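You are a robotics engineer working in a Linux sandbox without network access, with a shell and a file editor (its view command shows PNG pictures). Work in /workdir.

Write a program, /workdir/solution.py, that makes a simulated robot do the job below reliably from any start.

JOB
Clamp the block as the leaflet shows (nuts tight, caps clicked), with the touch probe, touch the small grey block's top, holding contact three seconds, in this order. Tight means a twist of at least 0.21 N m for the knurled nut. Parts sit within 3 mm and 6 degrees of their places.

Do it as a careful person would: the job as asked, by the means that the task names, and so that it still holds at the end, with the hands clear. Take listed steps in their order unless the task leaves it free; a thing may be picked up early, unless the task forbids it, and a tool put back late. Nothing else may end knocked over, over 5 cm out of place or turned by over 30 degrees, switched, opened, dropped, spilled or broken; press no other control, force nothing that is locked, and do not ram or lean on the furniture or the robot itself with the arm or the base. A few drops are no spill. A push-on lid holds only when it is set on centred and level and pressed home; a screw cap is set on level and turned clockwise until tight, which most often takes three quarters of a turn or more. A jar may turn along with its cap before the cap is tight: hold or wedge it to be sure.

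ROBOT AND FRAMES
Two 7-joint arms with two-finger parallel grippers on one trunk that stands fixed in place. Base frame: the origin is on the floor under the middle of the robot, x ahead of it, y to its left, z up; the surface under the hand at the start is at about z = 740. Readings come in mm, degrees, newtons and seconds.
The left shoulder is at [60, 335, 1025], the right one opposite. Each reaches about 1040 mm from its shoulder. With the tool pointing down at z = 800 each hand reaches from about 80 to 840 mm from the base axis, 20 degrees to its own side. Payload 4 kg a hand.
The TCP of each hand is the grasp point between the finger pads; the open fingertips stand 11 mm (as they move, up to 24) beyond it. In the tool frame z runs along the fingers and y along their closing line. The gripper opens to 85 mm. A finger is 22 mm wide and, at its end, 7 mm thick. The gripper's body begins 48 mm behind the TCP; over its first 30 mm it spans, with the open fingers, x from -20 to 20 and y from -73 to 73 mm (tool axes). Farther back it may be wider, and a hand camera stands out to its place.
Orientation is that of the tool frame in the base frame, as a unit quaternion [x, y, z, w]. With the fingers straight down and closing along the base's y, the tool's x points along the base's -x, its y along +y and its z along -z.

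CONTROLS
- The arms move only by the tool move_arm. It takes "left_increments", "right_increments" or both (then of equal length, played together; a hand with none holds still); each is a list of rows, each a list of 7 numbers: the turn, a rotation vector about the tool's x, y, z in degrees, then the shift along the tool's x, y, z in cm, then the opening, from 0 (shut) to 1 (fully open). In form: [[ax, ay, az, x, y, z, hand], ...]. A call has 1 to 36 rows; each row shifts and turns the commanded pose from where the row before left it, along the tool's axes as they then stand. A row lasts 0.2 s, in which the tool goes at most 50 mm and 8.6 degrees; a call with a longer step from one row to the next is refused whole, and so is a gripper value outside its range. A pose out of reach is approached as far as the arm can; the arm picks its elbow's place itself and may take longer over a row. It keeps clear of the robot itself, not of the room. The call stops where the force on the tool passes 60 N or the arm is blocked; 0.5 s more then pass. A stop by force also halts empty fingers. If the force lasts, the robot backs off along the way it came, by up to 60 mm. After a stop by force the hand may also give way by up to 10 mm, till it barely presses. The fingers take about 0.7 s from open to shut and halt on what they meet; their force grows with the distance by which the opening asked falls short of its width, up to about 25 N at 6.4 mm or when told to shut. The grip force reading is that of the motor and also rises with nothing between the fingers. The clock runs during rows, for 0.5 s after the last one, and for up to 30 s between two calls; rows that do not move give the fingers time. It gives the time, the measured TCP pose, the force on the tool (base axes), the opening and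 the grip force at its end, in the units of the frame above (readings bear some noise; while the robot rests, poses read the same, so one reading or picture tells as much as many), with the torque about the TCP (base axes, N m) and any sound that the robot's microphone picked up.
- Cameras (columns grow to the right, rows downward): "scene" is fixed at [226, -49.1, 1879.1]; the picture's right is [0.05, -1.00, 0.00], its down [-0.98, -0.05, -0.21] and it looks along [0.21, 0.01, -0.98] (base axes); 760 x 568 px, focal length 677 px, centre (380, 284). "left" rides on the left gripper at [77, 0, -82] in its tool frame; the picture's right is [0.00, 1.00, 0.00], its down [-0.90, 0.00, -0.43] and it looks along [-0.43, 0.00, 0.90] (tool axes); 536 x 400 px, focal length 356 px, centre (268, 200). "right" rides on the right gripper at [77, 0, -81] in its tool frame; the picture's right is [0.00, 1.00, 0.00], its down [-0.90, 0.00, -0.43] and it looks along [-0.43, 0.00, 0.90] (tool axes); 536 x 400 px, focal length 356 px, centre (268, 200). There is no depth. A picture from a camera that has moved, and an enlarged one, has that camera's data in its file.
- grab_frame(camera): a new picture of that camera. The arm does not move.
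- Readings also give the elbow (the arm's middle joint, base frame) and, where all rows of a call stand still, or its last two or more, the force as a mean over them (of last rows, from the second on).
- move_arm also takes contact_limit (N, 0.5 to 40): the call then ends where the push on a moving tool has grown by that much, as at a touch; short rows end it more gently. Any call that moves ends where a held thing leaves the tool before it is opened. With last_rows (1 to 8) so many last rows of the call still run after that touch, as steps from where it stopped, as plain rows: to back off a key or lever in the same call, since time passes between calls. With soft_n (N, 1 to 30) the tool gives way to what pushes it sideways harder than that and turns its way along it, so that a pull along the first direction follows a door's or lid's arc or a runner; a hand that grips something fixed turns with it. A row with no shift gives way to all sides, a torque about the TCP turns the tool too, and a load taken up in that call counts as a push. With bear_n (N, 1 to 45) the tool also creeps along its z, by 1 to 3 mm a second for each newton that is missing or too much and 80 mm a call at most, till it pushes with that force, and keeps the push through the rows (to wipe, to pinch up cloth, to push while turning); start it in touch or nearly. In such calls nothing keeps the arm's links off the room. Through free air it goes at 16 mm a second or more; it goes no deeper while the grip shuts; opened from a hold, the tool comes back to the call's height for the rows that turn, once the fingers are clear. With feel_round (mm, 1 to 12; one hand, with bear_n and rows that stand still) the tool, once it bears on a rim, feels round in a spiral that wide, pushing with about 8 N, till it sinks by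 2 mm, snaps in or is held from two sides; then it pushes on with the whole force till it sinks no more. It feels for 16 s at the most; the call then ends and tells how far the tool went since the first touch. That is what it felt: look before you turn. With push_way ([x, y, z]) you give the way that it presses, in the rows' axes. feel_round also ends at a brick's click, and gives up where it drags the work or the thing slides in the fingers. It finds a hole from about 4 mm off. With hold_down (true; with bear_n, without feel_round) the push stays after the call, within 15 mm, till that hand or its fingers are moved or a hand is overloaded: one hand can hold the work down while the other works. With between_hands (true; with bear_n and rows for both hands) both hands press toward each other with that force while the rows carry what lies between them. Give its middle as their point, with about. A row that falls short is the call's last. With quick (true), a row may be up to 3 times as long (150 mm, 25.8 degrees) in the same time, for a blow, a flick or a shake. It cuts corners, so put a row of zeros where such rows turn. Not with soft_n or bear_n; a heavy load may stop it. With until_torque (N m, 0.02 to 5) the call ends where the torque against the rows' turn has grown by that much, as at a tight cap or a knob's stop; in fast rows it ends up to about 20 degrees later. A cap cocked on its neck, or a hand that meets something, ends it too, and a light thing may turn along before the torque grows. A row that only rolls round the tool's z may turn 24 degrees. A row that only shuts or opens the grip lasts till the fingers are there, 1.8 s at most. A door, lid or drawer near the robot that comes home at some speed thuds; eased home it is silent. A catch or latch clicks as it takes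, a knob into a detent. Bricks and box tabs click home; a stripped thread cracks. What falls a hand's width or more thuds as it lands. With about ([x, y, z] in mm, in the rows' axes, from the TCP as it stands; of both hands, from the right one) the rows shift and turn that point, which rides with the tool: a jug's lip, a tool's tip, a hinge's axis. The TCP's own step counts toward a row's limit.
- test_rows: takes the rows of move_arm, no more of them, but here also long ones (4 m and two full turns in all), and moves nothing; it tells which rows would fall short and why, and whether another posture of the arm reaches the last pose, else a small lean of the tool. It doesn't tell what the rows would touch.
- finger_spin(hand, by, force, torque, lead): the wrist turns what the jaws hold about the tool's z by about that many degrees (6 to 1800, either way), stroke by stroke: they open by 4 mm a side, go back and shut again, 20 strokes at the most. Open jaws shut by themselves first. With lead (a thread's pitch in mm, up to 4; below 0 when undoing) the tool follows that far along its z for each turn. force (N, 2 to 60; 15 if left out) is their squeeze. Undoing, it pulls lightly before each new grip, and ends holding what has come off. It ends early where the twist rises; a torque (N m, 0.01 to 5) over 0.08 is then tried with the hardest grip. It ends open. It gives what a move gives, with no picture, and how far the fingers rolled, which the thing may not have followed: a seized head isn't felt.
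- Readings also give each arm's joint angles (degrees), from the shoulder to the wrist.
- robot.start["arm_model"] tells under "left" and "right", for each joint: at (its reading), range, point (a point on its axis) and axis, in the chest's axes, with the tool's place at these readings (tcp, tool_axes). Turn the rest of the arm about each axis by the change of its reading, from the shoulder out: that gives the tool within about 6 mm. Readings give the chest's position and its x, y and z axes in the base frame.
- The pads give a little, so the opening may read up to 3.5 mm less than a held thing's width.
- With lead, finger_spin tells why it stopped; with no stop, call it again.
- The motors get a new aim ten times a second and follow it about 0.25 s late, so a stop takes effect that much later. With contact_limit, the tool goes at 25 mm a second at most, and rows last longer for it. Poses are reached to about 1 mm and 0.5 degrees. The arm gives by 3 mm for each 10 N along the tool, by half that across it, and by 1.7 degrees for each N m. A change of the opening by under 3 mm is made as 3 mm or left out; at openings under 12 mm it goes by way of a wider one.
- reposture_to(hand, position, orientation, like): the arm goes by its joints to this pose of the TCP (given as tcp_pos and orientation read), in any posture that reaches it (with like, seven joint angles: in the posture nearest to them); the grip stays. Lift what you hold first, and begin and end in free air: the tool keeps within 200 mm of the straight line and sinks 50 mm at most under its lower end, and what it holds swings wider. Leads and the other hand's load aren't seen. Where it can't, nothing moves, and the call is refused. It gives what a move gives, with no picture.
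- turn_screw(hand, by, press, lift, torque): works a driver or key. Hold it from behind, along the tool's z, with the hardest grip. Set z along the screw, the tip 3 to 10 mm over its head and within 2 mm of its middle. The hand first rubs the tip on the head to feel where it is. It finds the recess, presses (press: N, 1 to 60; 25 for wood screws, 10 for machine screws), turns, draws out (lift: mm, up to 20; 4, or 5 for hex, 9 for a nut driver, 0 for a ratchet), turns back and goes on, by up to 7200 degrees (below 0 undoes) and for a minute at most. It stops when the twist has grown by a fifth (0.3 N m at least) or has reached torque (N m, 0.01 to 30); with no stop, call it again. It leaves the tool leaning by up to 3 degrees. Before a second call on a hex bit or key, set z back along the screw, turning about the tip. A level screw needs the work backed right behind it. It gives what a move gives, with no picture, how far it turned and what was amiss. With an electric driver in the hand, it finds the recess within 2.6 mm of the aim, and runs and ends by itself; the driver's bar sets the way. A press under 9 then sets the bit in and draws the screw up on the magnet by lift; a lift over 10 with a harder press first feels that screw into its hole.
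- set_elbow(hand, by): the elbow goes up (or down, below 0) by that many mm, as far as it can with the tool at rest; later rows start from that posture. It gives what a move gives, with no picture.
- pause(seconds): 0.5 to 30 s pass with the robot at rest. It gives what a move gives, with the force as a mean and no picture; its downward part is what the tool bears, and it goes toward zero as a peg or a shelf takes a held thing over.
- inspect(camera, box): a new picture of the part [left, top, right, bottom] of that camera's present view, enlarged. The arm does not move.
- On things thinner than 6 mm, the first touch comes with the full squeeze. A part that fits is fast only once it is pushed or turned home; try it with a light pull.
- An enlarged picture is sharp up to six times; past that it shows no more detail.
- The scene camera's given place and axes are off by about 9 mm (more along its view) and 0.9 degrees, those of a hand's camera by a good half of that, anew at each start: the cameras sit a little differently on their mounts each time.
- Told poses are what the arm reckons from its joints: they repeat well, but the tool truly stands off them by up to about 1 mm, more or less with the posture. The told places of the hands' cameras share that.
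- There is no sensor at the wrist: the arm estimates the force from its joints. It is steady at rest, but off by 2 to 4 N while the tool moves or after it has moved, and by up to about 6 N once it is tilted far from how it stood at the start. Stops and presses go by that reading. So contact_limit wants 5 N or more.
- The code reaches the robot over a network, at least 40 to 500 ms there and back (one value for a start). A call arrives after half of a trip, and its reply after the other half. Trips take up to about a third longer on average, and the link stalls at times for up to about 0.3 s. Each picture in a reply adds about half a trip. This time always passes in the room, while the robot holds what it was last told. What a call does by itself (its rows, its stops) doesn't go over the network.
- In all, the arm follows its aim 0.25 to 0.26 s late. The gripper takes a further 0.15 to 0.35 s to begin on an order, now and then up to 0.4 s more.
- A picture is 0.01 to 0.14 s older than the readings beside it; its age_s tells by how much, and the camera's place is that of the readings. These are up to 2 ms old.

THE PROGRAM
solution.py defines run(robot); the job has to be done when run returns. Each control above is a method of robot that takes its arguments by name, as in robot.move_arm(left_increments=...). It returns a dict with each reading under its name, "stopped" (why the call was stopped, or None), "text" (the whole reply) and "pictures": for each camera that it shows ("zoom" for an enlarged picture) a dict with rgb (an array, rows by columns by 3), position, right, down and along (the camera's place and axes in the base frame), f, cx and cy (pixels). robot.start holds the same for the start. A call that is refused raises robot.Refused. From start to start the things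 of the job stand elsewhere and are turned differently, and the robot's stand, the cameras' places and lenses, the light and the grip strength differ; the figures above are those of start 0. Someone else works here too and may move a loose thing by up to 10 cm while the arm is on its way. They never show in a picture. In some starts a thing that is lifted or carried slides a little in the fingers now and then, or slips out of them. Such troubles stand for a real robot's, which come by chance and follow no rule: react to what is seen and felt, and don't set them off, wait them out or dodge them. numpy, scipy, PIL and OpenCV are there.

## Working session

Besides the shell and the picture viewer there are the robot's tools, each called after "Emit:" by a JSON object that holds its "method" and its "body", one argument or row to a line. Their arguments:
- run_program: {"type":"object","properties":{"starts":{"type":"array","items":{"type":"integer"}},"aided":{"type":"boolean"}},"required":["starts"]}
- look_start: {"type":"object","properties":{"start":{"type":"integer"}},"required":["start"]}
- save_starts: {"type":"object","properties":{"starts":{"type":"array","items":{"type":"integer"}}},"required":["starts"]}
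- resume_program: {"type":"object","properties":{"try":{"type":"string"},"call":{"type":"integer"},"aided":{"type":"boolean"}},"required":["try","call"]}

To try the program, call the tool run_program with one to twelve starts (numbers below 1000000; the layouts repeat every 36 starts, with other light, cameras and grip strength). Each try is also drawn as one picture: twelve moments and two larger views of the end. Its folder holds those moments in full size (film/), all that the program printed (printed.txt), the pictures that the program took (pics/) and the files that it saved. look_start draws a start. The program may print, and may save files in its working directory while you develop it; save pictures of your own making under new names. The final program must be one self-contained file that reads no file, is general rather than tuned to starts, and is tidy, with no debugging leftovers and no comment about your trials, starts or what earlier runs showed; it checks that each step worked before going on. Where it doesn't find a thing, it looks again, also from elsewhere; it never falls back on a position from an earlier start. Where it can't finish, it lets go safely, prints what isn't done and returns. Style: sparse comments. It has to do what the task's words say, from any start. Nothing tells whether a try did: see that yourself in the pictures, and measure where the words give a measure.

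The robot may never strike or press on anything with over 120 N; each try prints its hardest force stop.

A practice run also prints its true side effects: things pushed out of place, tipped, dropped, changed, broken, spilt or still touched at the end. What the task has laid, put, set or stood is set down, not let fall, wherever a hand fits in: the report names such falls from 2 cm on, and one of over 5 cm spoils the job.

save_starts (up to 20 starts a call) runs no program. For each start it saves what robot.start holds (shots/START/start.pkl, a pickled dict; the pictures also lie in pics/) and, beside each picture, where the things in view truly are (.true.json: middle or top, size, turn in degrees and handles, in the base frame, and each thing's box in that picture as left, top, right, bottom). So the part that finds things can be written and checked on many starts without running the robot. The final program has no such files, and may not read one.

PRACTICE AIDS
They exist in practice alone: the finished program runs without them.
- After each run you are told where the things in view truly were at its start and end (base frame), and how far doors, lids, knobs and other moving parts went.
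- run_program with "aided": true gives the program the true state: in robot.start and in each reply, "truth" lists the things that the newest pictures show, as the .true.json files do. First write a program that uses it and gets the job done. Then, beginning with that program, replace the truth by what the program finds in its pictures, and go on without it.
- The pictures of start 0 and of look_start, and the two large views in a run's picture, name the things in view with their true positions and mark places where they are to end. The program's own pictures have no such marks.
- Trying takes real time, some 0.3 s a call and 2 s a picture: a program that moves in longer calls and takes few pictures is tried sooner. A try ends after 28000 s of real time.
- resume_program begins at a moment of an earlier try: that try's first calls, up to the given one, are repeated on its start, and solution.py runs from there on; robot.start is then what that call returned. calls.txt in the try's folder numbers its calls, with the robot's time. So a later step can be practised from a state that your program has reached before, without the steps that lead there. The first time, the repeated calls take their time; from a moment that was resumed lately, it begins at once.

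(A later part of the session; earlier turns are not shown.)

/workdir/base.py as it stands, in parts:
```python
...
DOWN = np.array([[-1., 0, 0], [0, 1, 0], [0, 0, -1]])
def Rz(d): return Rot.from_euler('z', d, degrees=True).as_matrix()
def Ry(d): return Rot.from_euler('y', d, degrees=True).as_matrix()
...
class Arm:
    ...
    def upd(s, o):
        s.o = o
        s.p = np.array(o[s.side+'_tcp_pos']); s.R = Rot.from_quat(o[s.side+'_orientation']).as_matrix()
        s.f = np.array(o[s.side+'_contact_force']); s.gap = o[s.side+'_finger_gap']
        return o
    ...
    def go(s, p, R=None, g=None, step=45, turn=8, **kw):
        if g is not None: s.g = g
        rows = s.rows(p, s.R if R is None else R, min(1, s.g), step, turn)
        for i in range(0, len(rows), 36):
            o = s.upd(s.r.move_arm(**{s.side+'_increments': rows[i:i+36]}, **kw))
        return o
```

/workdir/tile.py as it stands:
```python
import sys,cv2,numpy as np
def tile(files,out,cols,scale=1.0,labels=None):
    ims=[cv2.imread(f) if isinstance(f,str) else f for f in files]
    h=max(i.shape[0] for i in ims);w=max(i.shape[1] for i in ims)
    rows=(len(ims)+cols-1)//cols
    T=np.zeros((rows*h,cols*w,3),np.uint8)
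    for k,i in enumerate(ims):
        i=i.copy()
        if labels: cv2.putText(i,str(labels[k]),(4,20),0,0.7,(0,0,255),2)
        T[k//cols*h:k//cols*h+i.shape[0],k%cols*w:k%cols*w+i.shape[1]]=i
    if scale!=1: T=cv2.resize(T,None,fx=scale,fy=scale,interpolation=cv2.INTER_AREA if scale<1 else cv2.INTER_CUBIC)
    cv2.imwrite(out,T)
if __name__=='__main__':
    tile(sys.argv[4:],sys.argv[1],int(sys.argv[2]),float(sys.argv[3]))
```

Emit:
{"method": "run_program", "body": {
  "starts": [0]
}}

```text
start 0: the program ran to its end; ended at 9 s after 9 calls; force stops 0; side effects: none; picture: runs/004_start0/film.png
truly, at the start (base frame, mm): locating pin middle [688.0, 126.0, 760.0], turned -99.0 degrees; locating pin middle [440.0, 7.0, 760.0], turned -17.0 degrees; locating pin middle [337.0, 303.0, 760.0], turned 54.0 degrees; locating pin middle [580.0, 85.0, 763.0], turned 92.0 degrees; copper chill plate middle [485.0, -238.0, 755.0], turned -90.0 degrees; small grey block middle [599.0, -339.0, 773.0], turned 158.0 degrees; heel post middle [637.0, 315.0, 753.0], turned 150.0 degrees; brass bush middle [530.0, -12.0, 764.0], turned -99.0 degrees; small strap clamp middle [335.0, -107.0, 746.0], turned 133.0 degrees; thick washer middle [564.0, 151.0, 767.0], turned 90.0 degrees; heel post middle [395.0, 366.0, 753.0], turned 62.0 degrees; brass bush middle [417.0, 284.0, 746.0], turned 148.0 degrees; small strap clamp middle [296.0, -300.0, 746.0], turned 3.0 degrees; thick washer middle [564.0, 197.0, 767.0], turned 90.0 degrees; knurled nut middle [689.0, -63.0, 748.0], turned -85.0 degrees; spatter cap middle [542.0, 35.0, 766.0], turned 143.0 degrees
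truly, at the end (base frame, mm): locating pin middle [688.0, 126.0, 760.0], turned -99.0 degrees; locating pin middle [440.0, 7.0, 760.0], turned -17.0 degrees; locating pin middle [337.0, 303.0, 760.0], turned 54.0 degrees; locating pin middle [580.0, 85.0, 763.0], turned 92.0 degrees; copper chill plate middle [485.0, -238.0, 755.0], turned -90.0 degrees; small grey block middle [599.0, -339.0, 773.0], turned 158.0 degrees; heel post middle [637.0, 315.0, 753.0], turned 150.0 degrees; brass bush middle [530.0, -12.0, 764.0], turned -99.0 degrees; small strap clamp middle [335.0, -107.0, 746.0], turned 133.0 degrees; thick washer middle [564.0, 151.0, 767.0], turned 90.0 degrees; heel post middle [395.0, 366.0, 753.0], turned 62.0 degrees; brass bush middle [417.0, 284.0, 746.0], turned 148.0 degrees; small strap clamp middle [296.0, -300.0, 746.0], turned 3.0 degrees; thick washer middle [564.0, 197.0, 767.0], turned 90.0 degrees; knurled nut middle [689.0, -63.0, 748.0], turned -85.0 degrees; spatter cap middle [542.0, 35.0, 766.0], turned 143.0 degrees
6, -0.12]
right_finger_gap: 85.1
right_gripper_force: 0.2
right_joint angles: [74.7, 52.2, 91.9, 74.9, -55.1, 75.8, -175.6]
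right_elbow: [160.1, -9.1, 1276.9]
right joints allow a turn about the tool's z of: [0.0, -360.0]
chest position: [0.2, -0.0, 1024.8]
chest axes: [[1.0, 0.0, 0.0], [0.0, 1.0, 0.0], [0.0, 0.0, 1.0]]
taken
time: 7.5
left_tcp_pos: [499.7, 349.9, 1059.4]
left_orientation: [0.0, 1.0, 0.001, 0.0]
left_contact_force: [0.4, 1.0, 0.5]
left_ft_torque: [-0.24, -0.05, -0.04]
left_finger_gap: 85.1
left_gripper_force: 0.1
left_joint angles: [-27.4, 22.1, -36.7, 81.1, 13.2, 81.2, 170.6]
left_elbow: [194.0, 406.9, 1416.1]
right_tcp_pos: [640.5, -28.8, 980.0]
right_orientation: [-0.002, 0.992, -0.001, 0.13]
right_contact_force: [-0.1, -1.2, 1.0]
right_ft_torque: [0.11, 0.1, -0.06]
right_finger_gap: 85.1
right_gripper_force: 0.0
right_joint angles: [60.8, 62.1, 90.0, 62.2, -66.0, 87.8, -175.6]
right_elbow: [253.0, -9.1, 1216.1]
right joints allow a turn about the tool's z of: [0.0, -360.0]
chest position: [0.2, -0.0, 1024.8]
chest axes: [[1.0, 0.0, 0.0], [0.0, 1.0, 0.0], [0.0, 0.0, 1.0]]
1.60 times; it has an f, cx and cy of its own
{'position': array([ 545.1,  -29.7, 1037.8]), 'right': array([-0.0032,  1.    , -0.002 ]), 'down': array([0.7607, 0.0037, 0.6492]), 'along': array([ 6.492e-01,  5.000e-04, -7.607e-01]), 'f': 567.8, 'cx': 268.0, 'cy': 319.0, 'age_s': 0.096, 'rgb': (400, 536, 3)}
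time: 9.1
left_tcp_pos: [499.7, 350.0, 1059.3]
left_orientation: [0.0, 1.0, 0.0, -0.001]
left_contact_force: [0.3, 0.7, 0.4]
left_ft_torque: [-0.16, -0.05, -0.03]
left_finger_gap: 85.1
left_gripper_force: 0.0
left_joint angles: [-27.4, 22.1, -36.7, 81.1, 13.2, 81.2, 170.6]
left_elbow: [194.0, 406.9, 1416.1]
right_tcp_pos: [499.3, -30.7, 949.2]
right_orientation: [0.001, 1.0, 0.003, 0.004]
right_contact_force: [-0.1, -1.8, 0.6]
right_ft_torque: [0.29, 0.04, -0.09]
right_finger_gap: 85.1
right_gripper_force: 0.0
right_joint angles: [71.5, 58.8, 89.2, 79.0, -59.6, 94.5, -171.5]
right_elbow: [185.9, 11.1, 1237.0]
right joints allow a turn about the tool's z of: [10.0, -360.0]
chest position: [0.2, -0.0, 1024.8]
chest axes: [[1.0, 0.0, 0.0], [0.0, 1.0, 0.0], [0.0, 0.0, 1.0]]
1.00 times; it has an f, cx and cy of its own
{'position': array([ 421.5,  -31. , 1029.6]), 'right': array([-3.e-04,  1.e+00,  5.e-03]), 'down': array([ 0.8999, -0.002 ,  0.4361]), 'along': array([ 0.4361,  0.0046, -0.8999]), 'f': 355.9, 'cx': 268.0, 'cy': 200.0, 'age_s': 0.098, 'rgb': (400, 536, 3)}
```

```bash
cd /workdir/runs/004_start0; ls -R . | head -60; head -c 3500 printed.txt; cat calls.txt | cut -c1-200
```

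```text
.:
calls.txt
film
film.png
pics
printed.txt
solution.py

./film:
00_0s.png
01_0s.png
02_6s.png
03_6s.png
04_6s.png
05_6s.png
06_6s.png
07_6s.png
08_6s.png
09_6s.png
10_9s.png
11_9s.png

./pics:
000_left.json
000_left.png
000_right.json
000_right.png
000_scene.json
000_scene.png
005_right.json
005_right.png
006_scene.json
006_scene.png
008_zoom.json
008_zoom.png
010_zoom.json
010_zoom.png
/workdir/runs/004_start0 ['.link', 'solution.py', 'printed.txt', 'pics'] True ['Refused', 'start']
time: 1.9
left_tcp_pos: [499.4, 349.8, 1059.7]
left_orientation: [0.0, 1.0, -0.002, 0.0]
left_contact_force: [-0.2, 0.7, 0.5]
left_ft_torque: [-0.2, -0.09, 0.03]
left_finger_gap: 85.1
left_gripper_force: 0.0
left_joint angles: [-27.6, 22.0, -36.8, 81.2, 12.9, 81.1, 170.8]
left_elbow: [193.1, 407.0, 1416.2]
right_tcp_pos: [478.5, -362.0, 1062.3]
right_orientation: [0.0, 1.0, 0.0, 0.0]
right_contact_force: [-0.8, -2.3, -0.2]
right_ft_torque: [0.31, -0.11, 0.0]
right_finger_gap: 85.1
right_gripper_force: 0.1
right_joint angles: [37.3, 21.4, 60.7, 87.0, -18.8, 82.6, -155.9]
right_elbow: [192.1, -241.1, 1414.0]
left joints allow a turn about the tool's z of: [50.0, -360.0]
chest position: [0.2, -0.0, 1024.8]
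chest axes: [[1.0, 0.0001, 0.0], [-0.0001, 1.0, 0.0], [0.0, 0.0, 1.0]] dict_keys([])
time: 4.8
left_tcp_pos: [499.7, 349.9, 1059.4]
left_orientation: [0.0, 1.0, 0.0, -0.001]
left_contact_force: [-0.4, 1.0, 0.3]
left_ft_torque: [-0.19, -0.1, -0.04]
left_finger_gap: 85.1
left_gripper_force: 0.0
left_joint angles: [-27.4, 22.1, -36.7, 81.1, 13.2, 81.2, 170.6]
left_elbow: [194.0, 406.9, 1416.1]
right_tcp_pos: [600.1, -30.7, 1050.1]
right_orientation: [0.001, 0.976, 0.001, 0.216]
right_contact_force: [-0.3, -1.3, 3.2]
right_ft_torque: [0.22, 0.21, -0.09]
right_finger_gap: 85.1
right_gripper_force: 0.1
right_joint angles: [74.7, 52.0, 91.8, 75.3, -55.4, 75.6, -175.3]
right_elbow: [160.1, -9.9, 1278.9]
right joints allow a turn about the tool's z of: [0.0, -360.0]
chest position: [0.2, -0.0, 1024.8]
chest axes: [[1.0, 0.0, 0.0], [0.0, 1.0, 0.0], [0.0, 0.0, 1.0]]
time: 6.3
left_tcp_pos: [499.7, 350.0, 1059.4]
left_orientation: [0.0, 1.0, 0.0, 0.0]
left_contact_force: [-0.3, 1.0, 0.2]
left_ft_torque: [-0.18, -0.1, -0.06]
left_finger_gap: 85.1
left_gripper_force: 0.0
left_joint angles: [-27.4, 22.1, -36.7, 81.1, 13.2, 81.2, 170.6]
left_elbow: [194.0, 406.9, 1416.1]
right_tcp_pos: [599.7, -29.6, 1050.2]
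right_orientation: [0.0, 0.976, -0.002, 0.216]
right_contact_force: [-1.7, -1.2, 2.3]
right_ft_torque: [0.19, -0.06, -0.12]
right_finger_gap: 85.1
right_gripper_force: 0.2
right_joint angles: [74.7, 52.2, 91.9, 74.9, -55.1, 75.8, -175.6]
right_elbow: [160.1, -9.1, 1276.9]
right joints allow a turn about the tool's z of: [0.0, -360.0]
chest position: [0.2, -0.0, 1024.8]
chest axes: [[1.0, 0.0, 0.0], [0.0, 1.0, 0.0], [0.0, 0.0, 1.0]]
taken
time: 7.5
left_tcp_pos: [499.7, 349.9, 1059.4]
left_orientation: [0.0, 1.0, 0.001, 0.0]
left_contact_force: [0.4, 1.0, 0.5]
left_ft_torque: [-0.24, -0.05, -0.04]
left_finger_gap: 85.1
left_gripper_force: 0.1
left_joint angles: [-27.4, 22.1, -36.7, 81.1, 13.2, 81.2, 170.6]
left_elbow: [194.0, 406.9, 1416.1]
right_tcp_pos: [640.5, -28.8, 980.0]
right_orientation: [-0.002, 0.992, -0.001, 0.13]
right_contact_force: [-0.1, -1.2, 1.0]
right_ft_torque: [0.11, 0.1, -0.06]
right_finger_gap: 85.1
right_gripper_force: 0.0
right_joint angles: [60.8, 62.1, 90.0, 62.2, -66.0, 87.8, -175.6]
right_elbow: [253.0, -9.1, 1216.1]
right joints allow a turn about the tool's z of: [0.0, -360.0]
chest position: [0.2, -0.0, 1024.8]
chest axes: [[1.0, 0.0, 0.0], [0.0, 1.0, 0.0], [0.0, 0.0, 1.0]]
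1.60 times; it has an f, cx and cy of its own
{'position': array([ 545.1,  -29.7, 1037.8]), 'right': array([-0.0032,  1.    , -0.002 ]), 'down': array([0.7607, 0.0037, 0.6492]), 'along': array([ 6.492e-01,  5.000e-04, -7.607e-01]), 'f': 567.8, 'cx': 2681 1.9 s move_arm
2 4.8 s move_arm
3 6.3 s move_arm
4 6.4 s grab_frame
5 6.5 s grab_frame
6 7.5 s move_arm
7 7.6 s inspect
8 9.1 s move_arm
9 9.2 s inspect
```

View /workdir/runs/004_start0/pics/005_right.png

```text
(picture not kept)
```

View /workdir/runs/004_start0/pics/008_zoom.png

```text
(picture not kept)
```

View /workdir/runs/004_start0/pics/010_zoom.png

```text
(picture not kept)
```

```bash
cd /workdir; cat base.py > solution.py; cat >> solution.py <<'E'

def proj(c,P):
    d=np.array(P,float)-c['position']; z=d@c['along']
    return np.array([c['cx']+c['f']*(d@c['right'])/z, c['cy']+c['f']*(d@c['down'])/z])
def run(robot):
    L = Arm(robot,'left'); R = Arm(robot,'right')
    o = L.go([500,350,1060])
    o = R.go([600,-30,1050], Ry(-25)@DOWN)
    o = R.go([600,-30,1050], Ry(-25)@DOWN)
    for r,(t,b) in enumerate([(92,176),(168,256)]):
        for c,(l,rr) in enumerate([(72,182),(170,275),(264,370),(356,462)]):
            o = robot.inspect(camera='right', box=[l,t,rr,b])
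    o = R.go([660,-30,1120], Ry(-25)@DOWN)
    o = R.go([660,-30,1120], Ry(-25)@DOWN)
    o = robot.grab_frame(camera='right')
    for c,(l,rr) in enumerate([(66,182),(164,275),(260,372),(356,468)]):
        o = robot.inspect(camera='right', box=[l,160,rr,252])
E
```

```text
(no output)
```

Emit:
{"method": "run_program", "body": {
  "starts": [0]
}}

```text
start 0: the program ran to its end; ended at 10 s after 18 calls; force stops 0; side effects: none; picture: runs/005_start0/film.png
truly, at the start (base frame, mm): locating pin middle [688.0, 126.0, 760.0], turned -99.0 degrees; locating pin middle [440.0, 7.0, 760.0], turned -17.0 degrees; locating pin middle [337.0, 303.0, 760.0], turned 54.0 degrees; locating pin middle [580.0, 85.0, 763.0], turned 92.0 degrees; copper chill plate middle [485.0, -238.0, 755.0], turned -90.0 degrees; small grey block middle [599.0, -339.0, 773.0], turned 158.0 degrees; heel post middle [637.0, 315.0, 753.0], turned 150.0 degrees; brass bush middle [530.0, -12.0, 764.0], turned -99.0 degrees; small strap clamp middle [335.0, -107.0, 746.0], turned 133.0 degrees; thick washer middle [564.0, 151.0, 767.0], turned 90.0 degrees; heel post middle [395.0, 366.0, 753.0], turned 62.0 degrees; brass bush middle [417.0, 284.0, 746.0], turned 148.0 degrees; small strap clamp middle [296.0, -300.0, 746.0], turned 3.0 degrees; thick washer middle [564.0, 197.0, 767.0], turned 90.0 degrees; knurled nut middle [689.0, -63.0, 748.0], turned -85.0 degrees; spatter cap middle [542.0, 35.0, 766.0], turned 143.0 degrees
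truly, at the end (base frame, mm): locating pin middle [688.0, 126.0, 760.0], turned -99.0 degrees; locating pin middle [440.0, 7.0, 760.0], turned -17.0 degrees; locating pin middle [337.0, 303.0, 760.0], turned 54.0 degrees; locating pin middle [580.0, 85.0, 763.0], turned 92.0 degrees; copper chill plate middle [485.0, -238.0, 755.0], turned -90.0 degrees; small grey block middle [599.0, -339.0, 773.0], turned 158.0 degrees; heel post middle [637.0, 315.0, 753.0], turned 150.0 degrees; brass bush middle [530.0, -12.0, 764.0], turned -99.0 degrees; small strap clamp middle [335.0, -107.0, 746.0], turned 133.0 degrees; thick washer middle [564.0, 151.0, 767.0], turned 90.0 degrees; heel post middle [395.0, 366.0, 753.0], turned 62.0 degrees; brass bush middle [417.0, 284.0, 746.0], turned 148.0 degrees; small strap clamp middle [296.0, -300.0, 746.0], turned 3.0 degrees; thick washer middle [564.0, 197.0, 767.0], turned 90.0 degrees; knurled nut middle [689.0, -63.0, 748.0], turned -85.0 degrees; spatter cap middle [542.0, 35.0, 766.0], turned 143.0 degrees
```

```bash
cd /workdir; python3 -c "
from tile import tile
import glob,cv2
f=sorted(glob.glob('runs/005_start0/pics/*zoom.png'))
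print(f)
ims=[cv2.rotate(cv2.imread(x),cv2.ROTATE_180) for x in f][::-1]
tile(ims[:6],'v/a.png',3,1.25)
tile(ims[6:],'v/b.png',3,1.25)
"
```

```text
['runs/005_start0/pics/005_zoom.png', 'runs/005_start0/pics/006_zoom.png', 'runs/005_start0/pics/007_zoom.png', 'runs/005_start0/pics/008_zoom.png', 'runs/005_start0/pics/009_zoom.png', 'runs/005_start0/pics/010_zoom.png', 'runs/005_start0/pics/011_zoom.png', 'runs/005_start0/pics/012_zoom.png', 'runs/005_start0/pics/016_zoom.png', 'runs/005_start0/pics/017_zoom.png', 'runs/005_start0/pics/018_zoom.png', 'runs/005_start0/pics/019_zoom.png']
```

View /workdir/v/a.png

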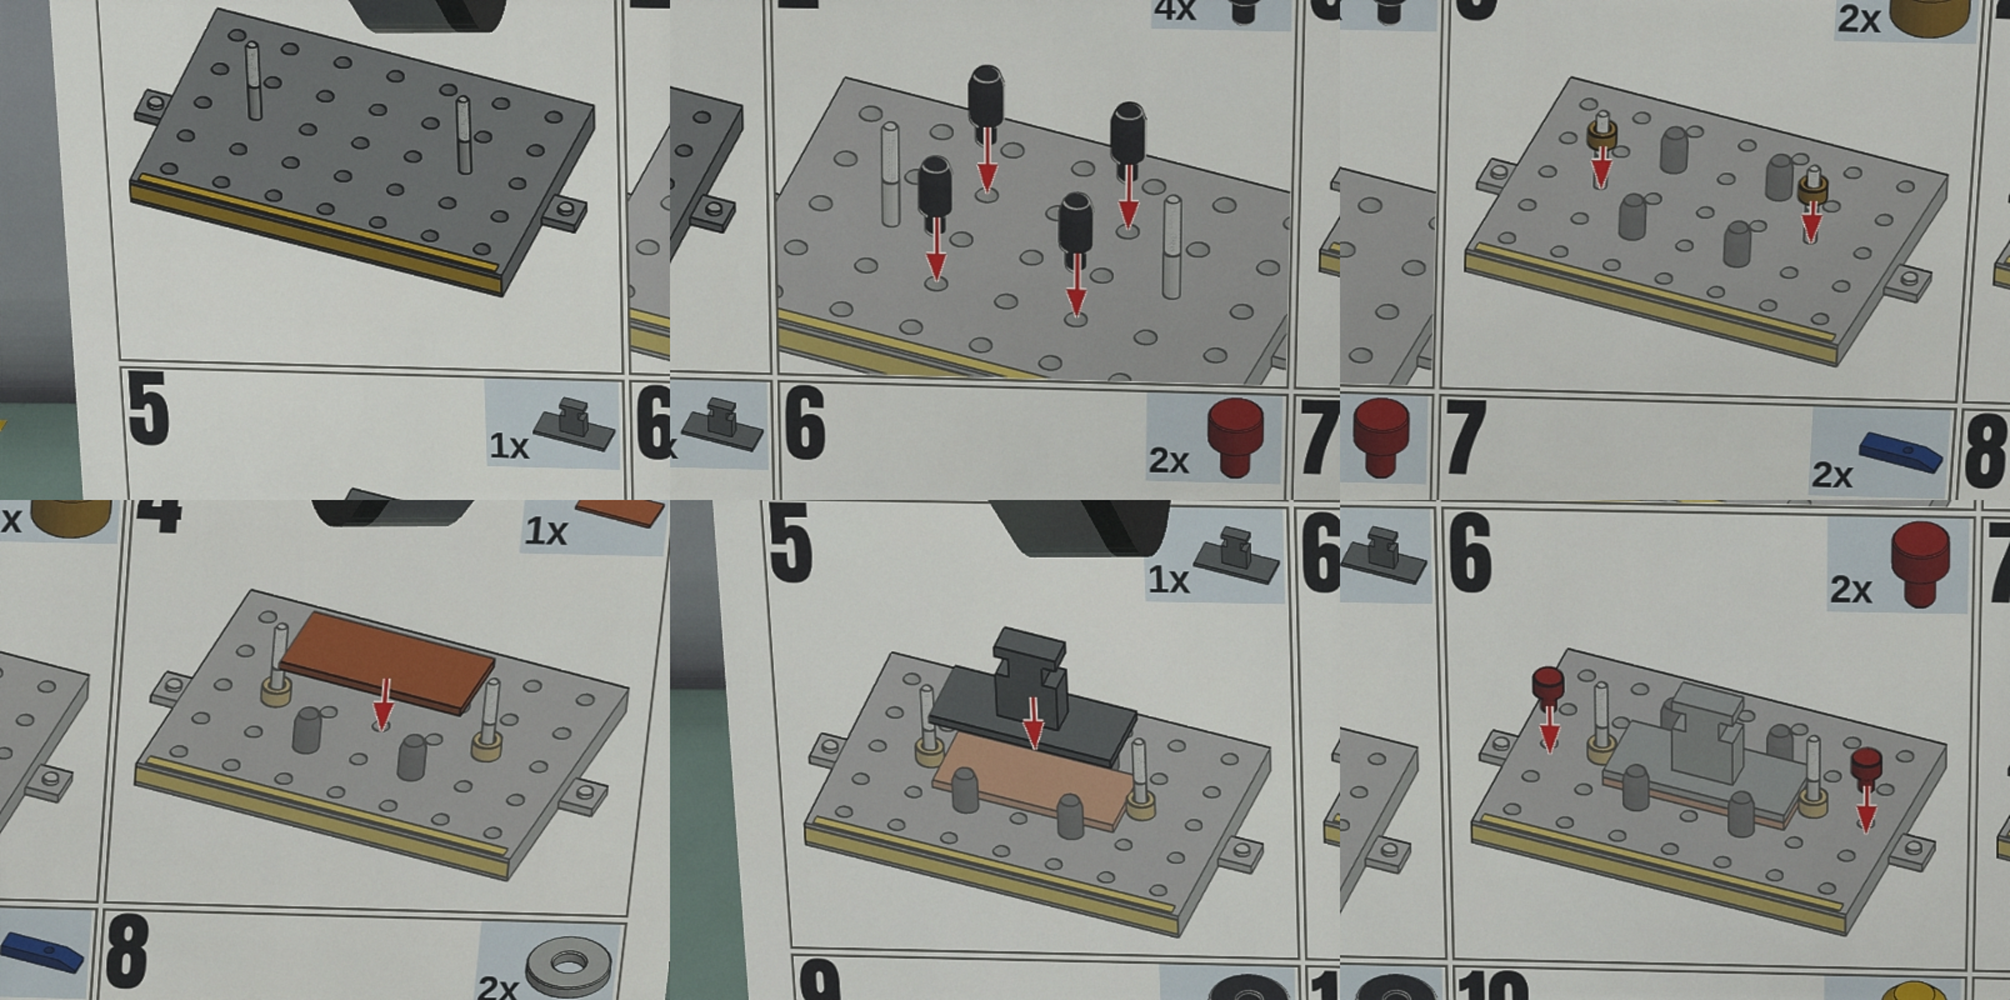

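View /workdir/v/b.png

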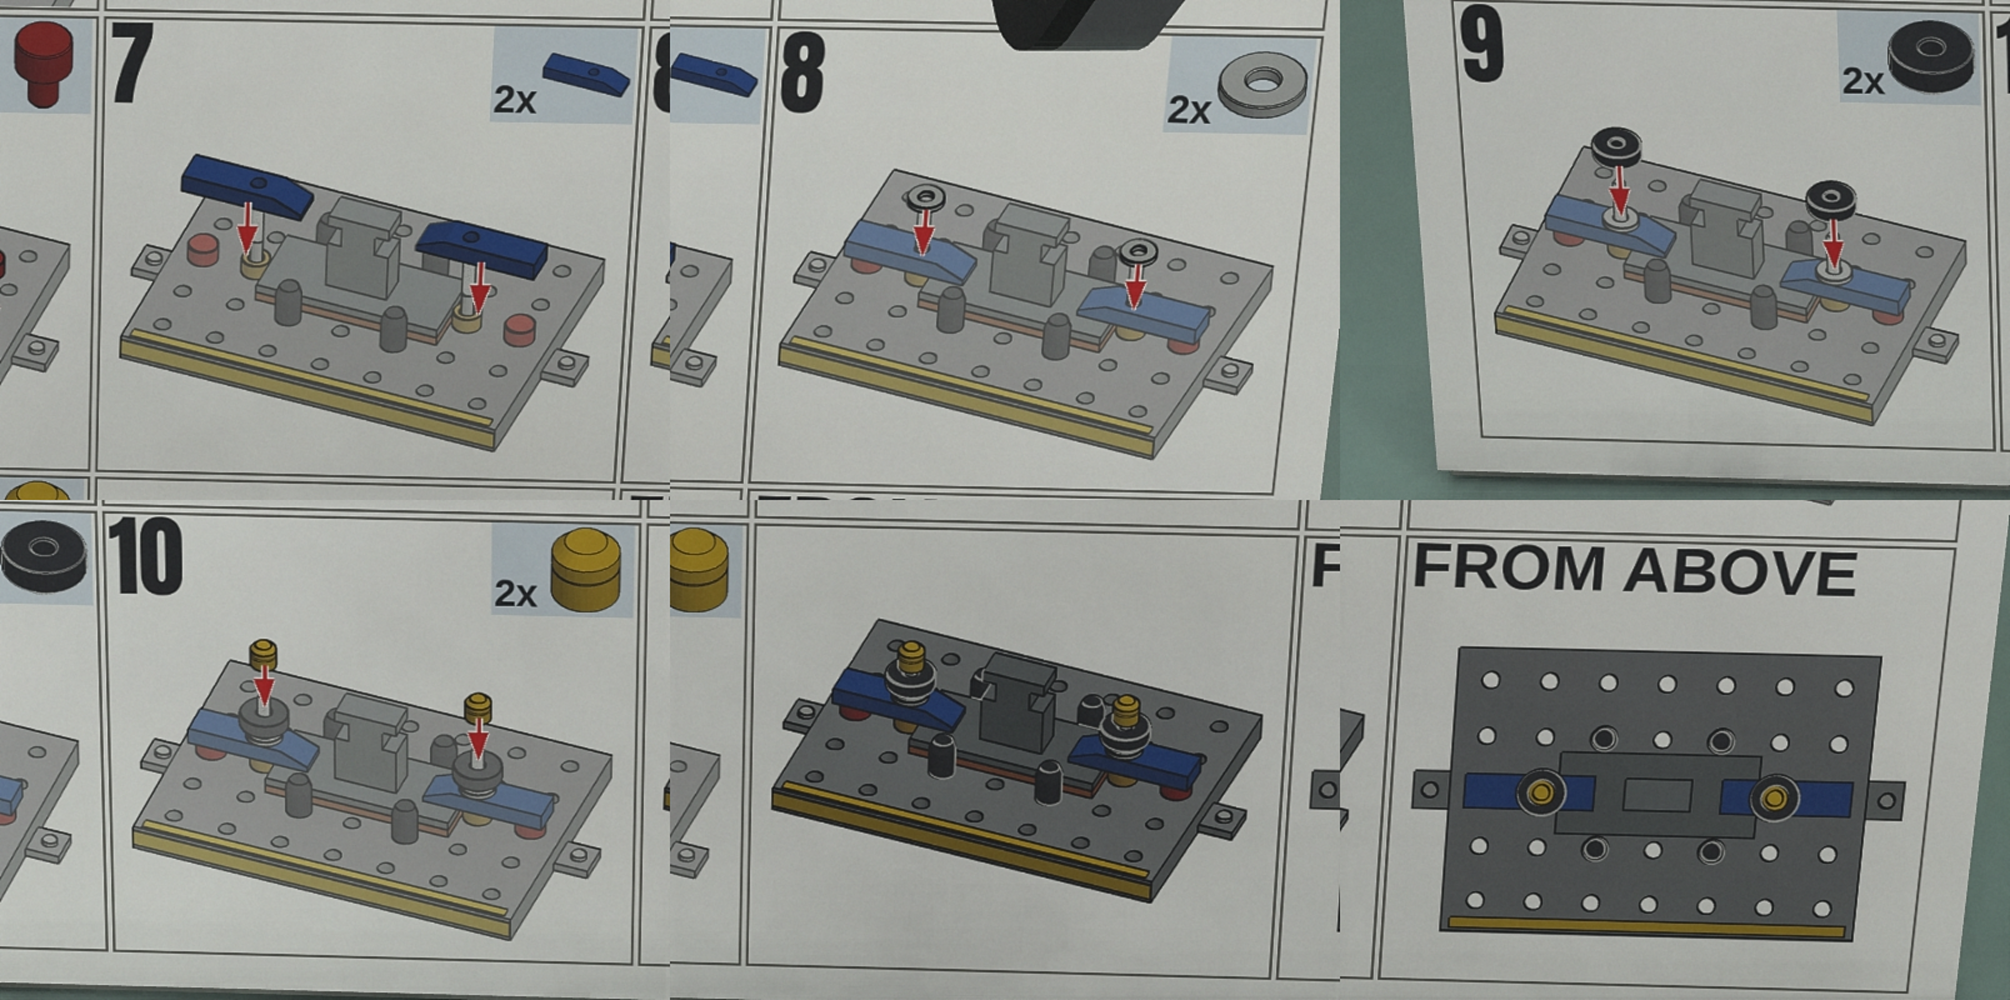

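```bash
cd /workdir
python3 -c "
import json,collections
for i in range(36):
    t=json.load(open(f'shots/{i}/pics/000_scene.true.json'))['things']
    w=[x for x in t if 'washer' in x['name']]
    s=f'{i}: w{w[0][\"centre\"][:2]} '
    for th in t:
        n=th['name'].split()[-1]
        if th['tilt']>1 or th['foot_top_z'][0] not in (740,) and n not in('washer','plate'): s+=f'{n}(t{th[\"tilt\"]} z{th[\"foot_top_z\"][0]:.0f}) '
    print(s)
import numpy as np
D=collections.defaultdict(list)
for i in range(36):
    t=json.load(open(f'shots/{i}/pics/000_scene.true.json'))['things']
    w=np.array([x for x in t if 'washer' in x['name']][0]['centre'])
    for th in t: D[th['name']].append(th['centre'][:2]+list(np.array(th['centre'][:2])-w[:2]+[34,166]))
for k,v in D.items(): v=np.array(v); print(k,len(v),v.min(0),v.max(0))
"
```

```text
0: w[564.0, 151.0] pin(t0 z743) block(t3 z740) bush(t0 z758) bush(t180 z740) cap(t0 z758) 
1: w[614.0, 251.0] block(t3 z740) bush(t0 z758) cap(t0 z758) 
2: w[664.0, 251.0] bush(t0 z758) nut(t0 z758) 
3: w[664.0, 251.0] 
4: w[564.0, 301.0] pin(t90 z737) block(t0 z752) post(t0 z744) bush(t0 z758) nut(t0 z758) 
5: w[614.0, 151.0] bush(t0 z758) nut(t0 z758) 
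6: w[564.0, 251.0] pin(t90 z737) post(t180 z740) bush(t0 z758) cap(t0 z758) 
7: w[564.0, 201.0] pin(t90 z737) block(t0 z752) bush(t0 z758) nut(t0 z758) 
8: w[664.0, 151.0] post(t55 z735) bush(t0 z758) nut(t0 z758) 
9: w[614.0, 151.0] block(t5 z740) bush(t90 z740) 
10: w[664.0, 251.0] bush(t0 z758) nut(t0 z758) cap(t0 z758) 
11: w[564.0, 201.0] pin(t90 z737) bush(t0 z758) nut(t39 z732) cap(t0 z758) 
12: w[564.0, 151.0] block(t7 z740) post(t72 z733) bush(t0 z758) cap(t0 z758) 
13: w[664.0, 151.0] pin(t90 z737) bush(t0 z758) nut(t0 z758) 
14: w[564.0, 251.0] block(t10 z740) nut(t0 z758) 
15: w[564.0, 251.0] pin(t90 z737) post(t180 z740) bush(t0 z758) nut(t0 z758) cap(t0 z758) 
16: w[564.0, 301.0] cap(t0 z758) 
17: w[664.0, 151.0] block(t5 z740) bush(t0 z758) nut(t0 z758) cap(t0 z758) 
18: w[614.0, 251.0] pin(t90 z738) pin(t45 z735) block(t19 z740) bush(t0 z758) bush(t0 z758) nut(t0 z758) 
19: w[614.0, 151.0] block(t16 z740) post(t180 z740) bush(t0 z758) cap(t90 z738) 
20: w[564.0, 251.0] block(t6 z740) nut(t0 z758) 
21: w[614.0, 251.0] pin(t45 z735) block(t7 z740) bush(t0 z758) nut(t0 z758) cap(t0 z758) 
22: w[614.0, 251.0] block(t14 z744) bush(t0 z758) 
23: w[564.0, 151.0] pin(t90 z739) block(t8 z740) bush(t0 z758) cap(t0 z758) 
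24: w[664.0, 151.0] bush(t0 z758) cap(t0 z758) 
25: w[564.0, 251.0] block(t13 z740) post(t71 z734) bush(t0 z758) bush(t0 z758) nut(t0 z758) cap(t89 z737) 
26: w[564.0, 251.0] block(t7 z740) post(t180 z740) bush(t0 z758) nut(t0 z758) 
27: w[614.0, 201.0] nut(t0 z758) 
28: w[664.0, 151.0] pin(t90 z738) block(t2 z740) bush(t0 z758) nut(t0 z758) cap(t0 z758) 
29: w[564.0, 301.0] block(t15 z740) nut(t0 z758) cap(t0 z758) 
30: w[564.0, 201.0] pin(t90 z737) pin(t90 z737) bush(t0 z758) bush(t0 z758) cap(t0 z758) 
31: w[614.0, 301.0] pin(t51 z735) pin(t0 z743) post(t72 z733) cap(t0 z758) 
32: w[614.0, 201.0] pin(t0 z743) nut(t124 z734) 
33: w[664.0, 151.0] block(t9 z740) nut(t0 z758) cap(t0 z758) 
34: w[614.0, 201.0] pin(t90 z738) block(t14 z740) bush(t0 z758) bush(t0 z758) 
35: w[614.0, 201.0] block(t6 z740) post(t180 z740) nut(t0 z758) cap(t0 z758) 
locating pin 144 [ 289. -118. -263. -148.] [836. 480. 256. 395.]
copper chill plate 36 [ 485. -239.  -45. -226.] [ 603.  -88.   -4. -219.]
small grey block 36 [ 390. -387. -154. -372.] [781.  59. 232.  24.]
heel post 72 [ 291. -159. -239. -159.] [806. 494. 187. 381.]
brass bush 72 [ 390. -105. -158.  -90.] [783. 518. 169. 387.]
small strap clamp 72 [ 296. -380. -248. -370.] [883. 125. 278.  40.]
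thick washer 72 [564. 151.  34. 166.] [664. 347.  34. 212.]
knurled nut 36 [ 377.  -63. -153.  -67.] [776. 458. 178. 401.]
spatter cap 36 [ 394. -111. -153. -123.] [780. 425. 176. 378.]
```

```bash
cd /workdir; cat >> base.py <<'E'

CAM_TILT = 25.5
def rotvec(v): 
    a=np.linalg.norm(v)
    if a<1e-12: return np.eye(3)
    k=v/a; K=np.array([[0,-k[2],k[1]],[k[2],0,-k[0]],[-k[1],k[0],0]])
    return np.eye(3)+np.sin(a)*K+(1-np.cos(a))*K@K
class Kin:
    def __init__(s, start, side):
        m = start['arm_model'][side]; A = np.array(start['chest axes']).T; c = np.array(start['chest position'])
        s.q0 = np.array(m['at']); s.lim = np.array(m['range'])
        s.pt = np.array(m['point'])@A.T+c; s.ax = np.array(m['axis'])@A.T
        s.ax /= np.linalg.norm(s.ax,axis=1)[:,None]
        s.p0 = A@np.array(m['tcp'])+c; s.R0 = Rot.from_matrix(A@np.array(m['tool_axes']).T).as_matrix()
    def fk(s, q):
        R = np.eye(3); t = np.zeros(3); P=[]; W=[]
        for i in range(7):
            P.append(R@s.pt[i]+t); W.append(R@s.ax[i])
            Ri = rotvec(s.ax[i]*np.radians(q[i]-s.q0[i]))
            t = t+R@(s.pt[i]-Ri@s.pt[i]); R = R@Ri
        return R@s.p0+t, R@s.R0, np.array(P), np.array(W)
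    def ik(s, p, R, q, q3=None, n=60):
        q=np.array(q,float)
        for _ in range(n):
            pc,Rc,P,W=s.fk(q)
            e=np.r_[(p-pc)/300, Rot.from_matrix(R@Rc.T).as_rotvec()]
            J=np.r_[np.cross(W,pc-P).T/300, W.T]
            if q3 is not None:
                J=np.r_[J,[[0,0,.1,0,0,0,0]]]; e=np.r_[e,.1*np.radians(q3-q[2])]
            d=J.T@np.linalg.solve(J@J.T+1e-4*np.eye(len(e)),e)
            d*=min(1,.4/max(1e-9,abs(d).max()))
            q+=np.degrees(d)
            if abs(d).max()<1e-4: break
        return q, np.linalg.norm(e[:6])
def campose(c, yaw=180, lean=0):
    R = Rz(yaw)@Ry(CAM_TILT-lean)@DOWN
    return np.array(c,float)-R@np.array([77,0,-82.]), R
def keep(name, obj):
    pickle.dump(obj, open(name+'.pkl','wb'))
def slim(o): return {k:v for k,v in o.items() if k!='text'}
E
python3 -c "
from base import *
s=pickle.load(open('shots/0/start.pkl','rb'))
np.set_printoptions(precision=1,suppress=True)
for side in ['left','right']:
    k=Kin(s,side)
    p,R,P,W=k.fk(np.zeros(7)); print(p,R,P,W)
    sg=1 if side=='left' else -1
    for c in [(330,250*sg,1150),(670,250*sg,1150),(670,-50*sg,1150),(330,-50*sg,1150)]:
        print(k.ik(*campose(c),[0,20,0,90,0,60,0],0))
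"
cat base.py > solution.py; cat >> solution.py <<'E'

def run(robot):
    A = {s:Arm(robot,s) for s in ('left','right')}; K={s:Kin(robot.start,s) for s in A}
    t0=time.time()
    def rep(side,p,R):
        q,e=K[side].ik(p,R,[0,20,0,90,0,60,0],0)
        o=robot.reposture_to(hand=side,position=[float(v) for v in p],orientation=[float(v) for v in Rot.from_matrix(R).as_quat()],like=[float(v) for v in q])
        A[side].upd(o); print(side,np.round(q),o[side+'_joint angles'],np.round(A[side].p-p,1),o['time'],round(time.time()-t0,1),o['stopped'])
    rep('left',*campose((330,400,1150))); rep('right',*campose((330,-280,1150)))
    D=[]
    for side,ys,g in (('left',(400,170),1),('right',(-280,-50),0)):
        a=A[side]
        for x,y in [(330,ys[0]),(330,ys[1]),(500,ys[1]),(670,ys[1]),(670,ys[0]),(500,ys[0])]:
            p,R=campose((x,y,1150))
            o=a.go(p,R,g); t1=time.time(); o2=robot.grab_frame(camera=side)
            print(side,x,y,o[side+'_joint angles'],np.round(a.p-p,1),np.round(np.array(o2[side+'_tcp_pos'])-p,1),o['time'],round(t1-t0,1),round(time.time()-t1,1))
            D.append(slim(o2))
    keep('survey',D)
E
```

```text
[  60.2  328.7 2069.5] [[-1.  0. -0.]
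 [-0. -1. -0.]
 [-0. -0.  1.]] [[  60.2  330.   896.4]
 [  60.2  335.4 1024.8]
 [  60.2  341.8 1235.2]
 [  60.2  335.4 1445.6]
 [  60.3  329.  1654. ]
 [  60.2  328.8 1760. ]
 [  60.3  328.7 1927.5]] [[ 0.  0. -1.]
 [-0.  1.  0.]
 [-0.  0.  1.]
 [-0.  1. -0.]
 [ 0.  0.  1.]
 [-0.  1.  0.]
 [-0. -0.  1.]]
(array([ 37.5, -24.2,   0. , 130.1,  18.7,  54.8, -45.7]), np.float64(9.431602957115272e-08))
(array([ 10.1,  20.9,   0. ,  86.8,   5.9,  47.3, -13.1]), np.float64(1.1093600317264585e-06))
(array([ 40.5,  39.9,   0. ,  54.7,  17.8,  66.5, -45. ]), np.float64(5.020808084767453e-07))
(array([ 74.8,  13.7,   0. ,  97. ,  27.3,  64.8, -85.6]), np.float64(2.765757197787912e-05))
[  60.2 -328.7 2069.4] [[-1.  0. -0.]
 [-0. -1. -0.]
 [-0. -0.  1.]] [[  60.2 -330.   896.4]
 [  60.2 -335.4 1024.8]
 [  60.2 -341.8 1235.2]
 [  60.2 -335.4 1445.6]
 [  60.1 -329.  1654. ]
 [  60.1 -328.9 1759.9]
 [  60.1 -328.7 1927.4]] [[ 0.  0.  1.]
 [-0.  1.  0.]
 [ 0.  0. -1.]
 [-0.  1.  0.]
 [ 0.  0. -1.]
 [-0.  1. -0.]
 [ 0.  0. -1.]]
(array([ 37.4, -24.2,   0. , 130.1,  18.7,  54.8, -45.7]), np.float64(9.393783940592192e-08))
(array([ 10.1,  20.9,   0. ,  86.8,   5.9,  47.3, -13.1]), np.float64(1.1094809297338563e-06))
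(array([ 40.5,  39.9,   0. ,  54.7,  17.8,  66.5, -44.9]), np.float64(5.008819153648284e-07))
(array([ 74.7,  13.7,   0. ,  97. ,  27.3,  64.8, -85.6]), np.float64(2.7183096453669986e-05))
```

Emit:
{"method": "run_program", "body": {
  "starts": [18]
}}

```text
start 18: the program crashed; ended at 19 s after 4 calls; force stops 0; side effects: none; picture: runs/006_start18/film.png
truly, at the start (base frame, mm): locating pin middle [468.0, 154.0, 748.0], turned 92.0 degrees; locating pin middle [498.0, 462.0, 760.0], turned 47.0 degrees; locating pin middle [372.0, 166.0, 760.0], turned 142.0 degrees; locating pin middle [679.0, 222.0, 757.0], turned 36.0 degrees; copper chill plate middle [535.0, -138.0, 755.0], turned -90.0 degrees; small grey block middle [666.0, -113.0, 778.0], turned -69.0 degrees; heel post middle [704.0, 65.0, 753.0], turned -22.0 degrees; brass bush middle [558.0, 367.0, 764.0], turned -129.0 degrees; small strap clamp middle [463.0, -20.0, 746.0], turned -139.0 degrees; thick washer middle [614.0, 251.0, 767.0], turned 90.0 degrees; heel post middle [737.0, 172.0, 753.0], turned -10.0 degrees; brass bush middle [662.0, 296.0, 764.0], turned 139.0 degrees; small strap clamp middle [796.0, -112.0, 746.0], turned 170.0 degrees; thick washer middle [614.0, 297.0, 767.0], turned 90.0 degrees; knurled nut middle [585.0, 102.0, 766.0], turned 76.0 degrees; spatter cap middle [725.0, 397.0, 748.0], turned -137.0 degrees
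truly, at the end (base frame, mm): locating pin middle [468.0, 154.0, 748.0], turned 92.0 degrees; locating pin middle [498.0, 462.0, 760.0], turned 47.0 degrees; locating pin middle [372.0, 166.0, 760.0], turned 142.0 degrees; locating pin middle [679.0, 222.0, 757.0], turned 36.0 degrees; copper chill plate middle [535.0, -138.0, 755.0], turned -90.0 degrees; small grey block middle [666.0, -113.0, 778.0], turned -69.0 degrees; heel post middle [704.0, 65.0, 753.0], turned -22.0 degrees; brass bush middle [558.0, 367.0, 764.0], turned -129.0 degrees; small strap clamp middle [463.0, -20.0, 746.0], turned -139.0 degrees; thick washer middle [614.0, 251.0, 767.0], turned 90.0 degrees; heel post middle [737.0, 172.0, 753.0], turned -10.0 degrees; brass bush middle [662.0, 296.0, 764.0], turned 139.0 degrees; small strap clamp middle [796.0, -112.0, 746.0], turned 170.0 degrees; thick washer middle [614.0, 297.0, 767.0], turned 90.0 degrees; knurled nut middle [585.0, 102.0, 766.0], turned 76.0 degrees; spatter cap middle [725.0, 397.0, 748.0], turned -137.0 degrees
left [-35. -25.  -0. 131. -18.  55.  43.] [-33.2, -25.2, 0.8, 130.6, -16.7, 54.2, 41.3] [-0.1  0.  -0.2] 7.3 6.5 None
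right [ 25. -27.  -0. 131.  13.  53. -31.] [23.9, -26.8, -0.5, 131.0, 12.4, 53.2, -29.6] [ 0.3 -0.3  0.4] 17.1 13.7 None
Traceback (most recent call last):
  File "solution.py", line 88, in run
    print(side,x,y,o[side+'_joint angles'],np.round(a.p-p,1),np.round(np.array(o2[side+'_tcp_pos'])-p,1),o['time'],round(t1-t0,1),round(time.time()-t1,1))
                                                                               ~~^^^^^^^^^^^^^^^^^
KeyError: 'left_tcp_pos'
```

```bash
cd /workdir; sed -i "s/np.round(np.array(o2\[side+'_tcp_pos'\])-p,1),//; s/D.append(slim(o2))/D.append((side,slim(o),o2['pictures'][side]))/" solution.py
```

```text
(no output)
```

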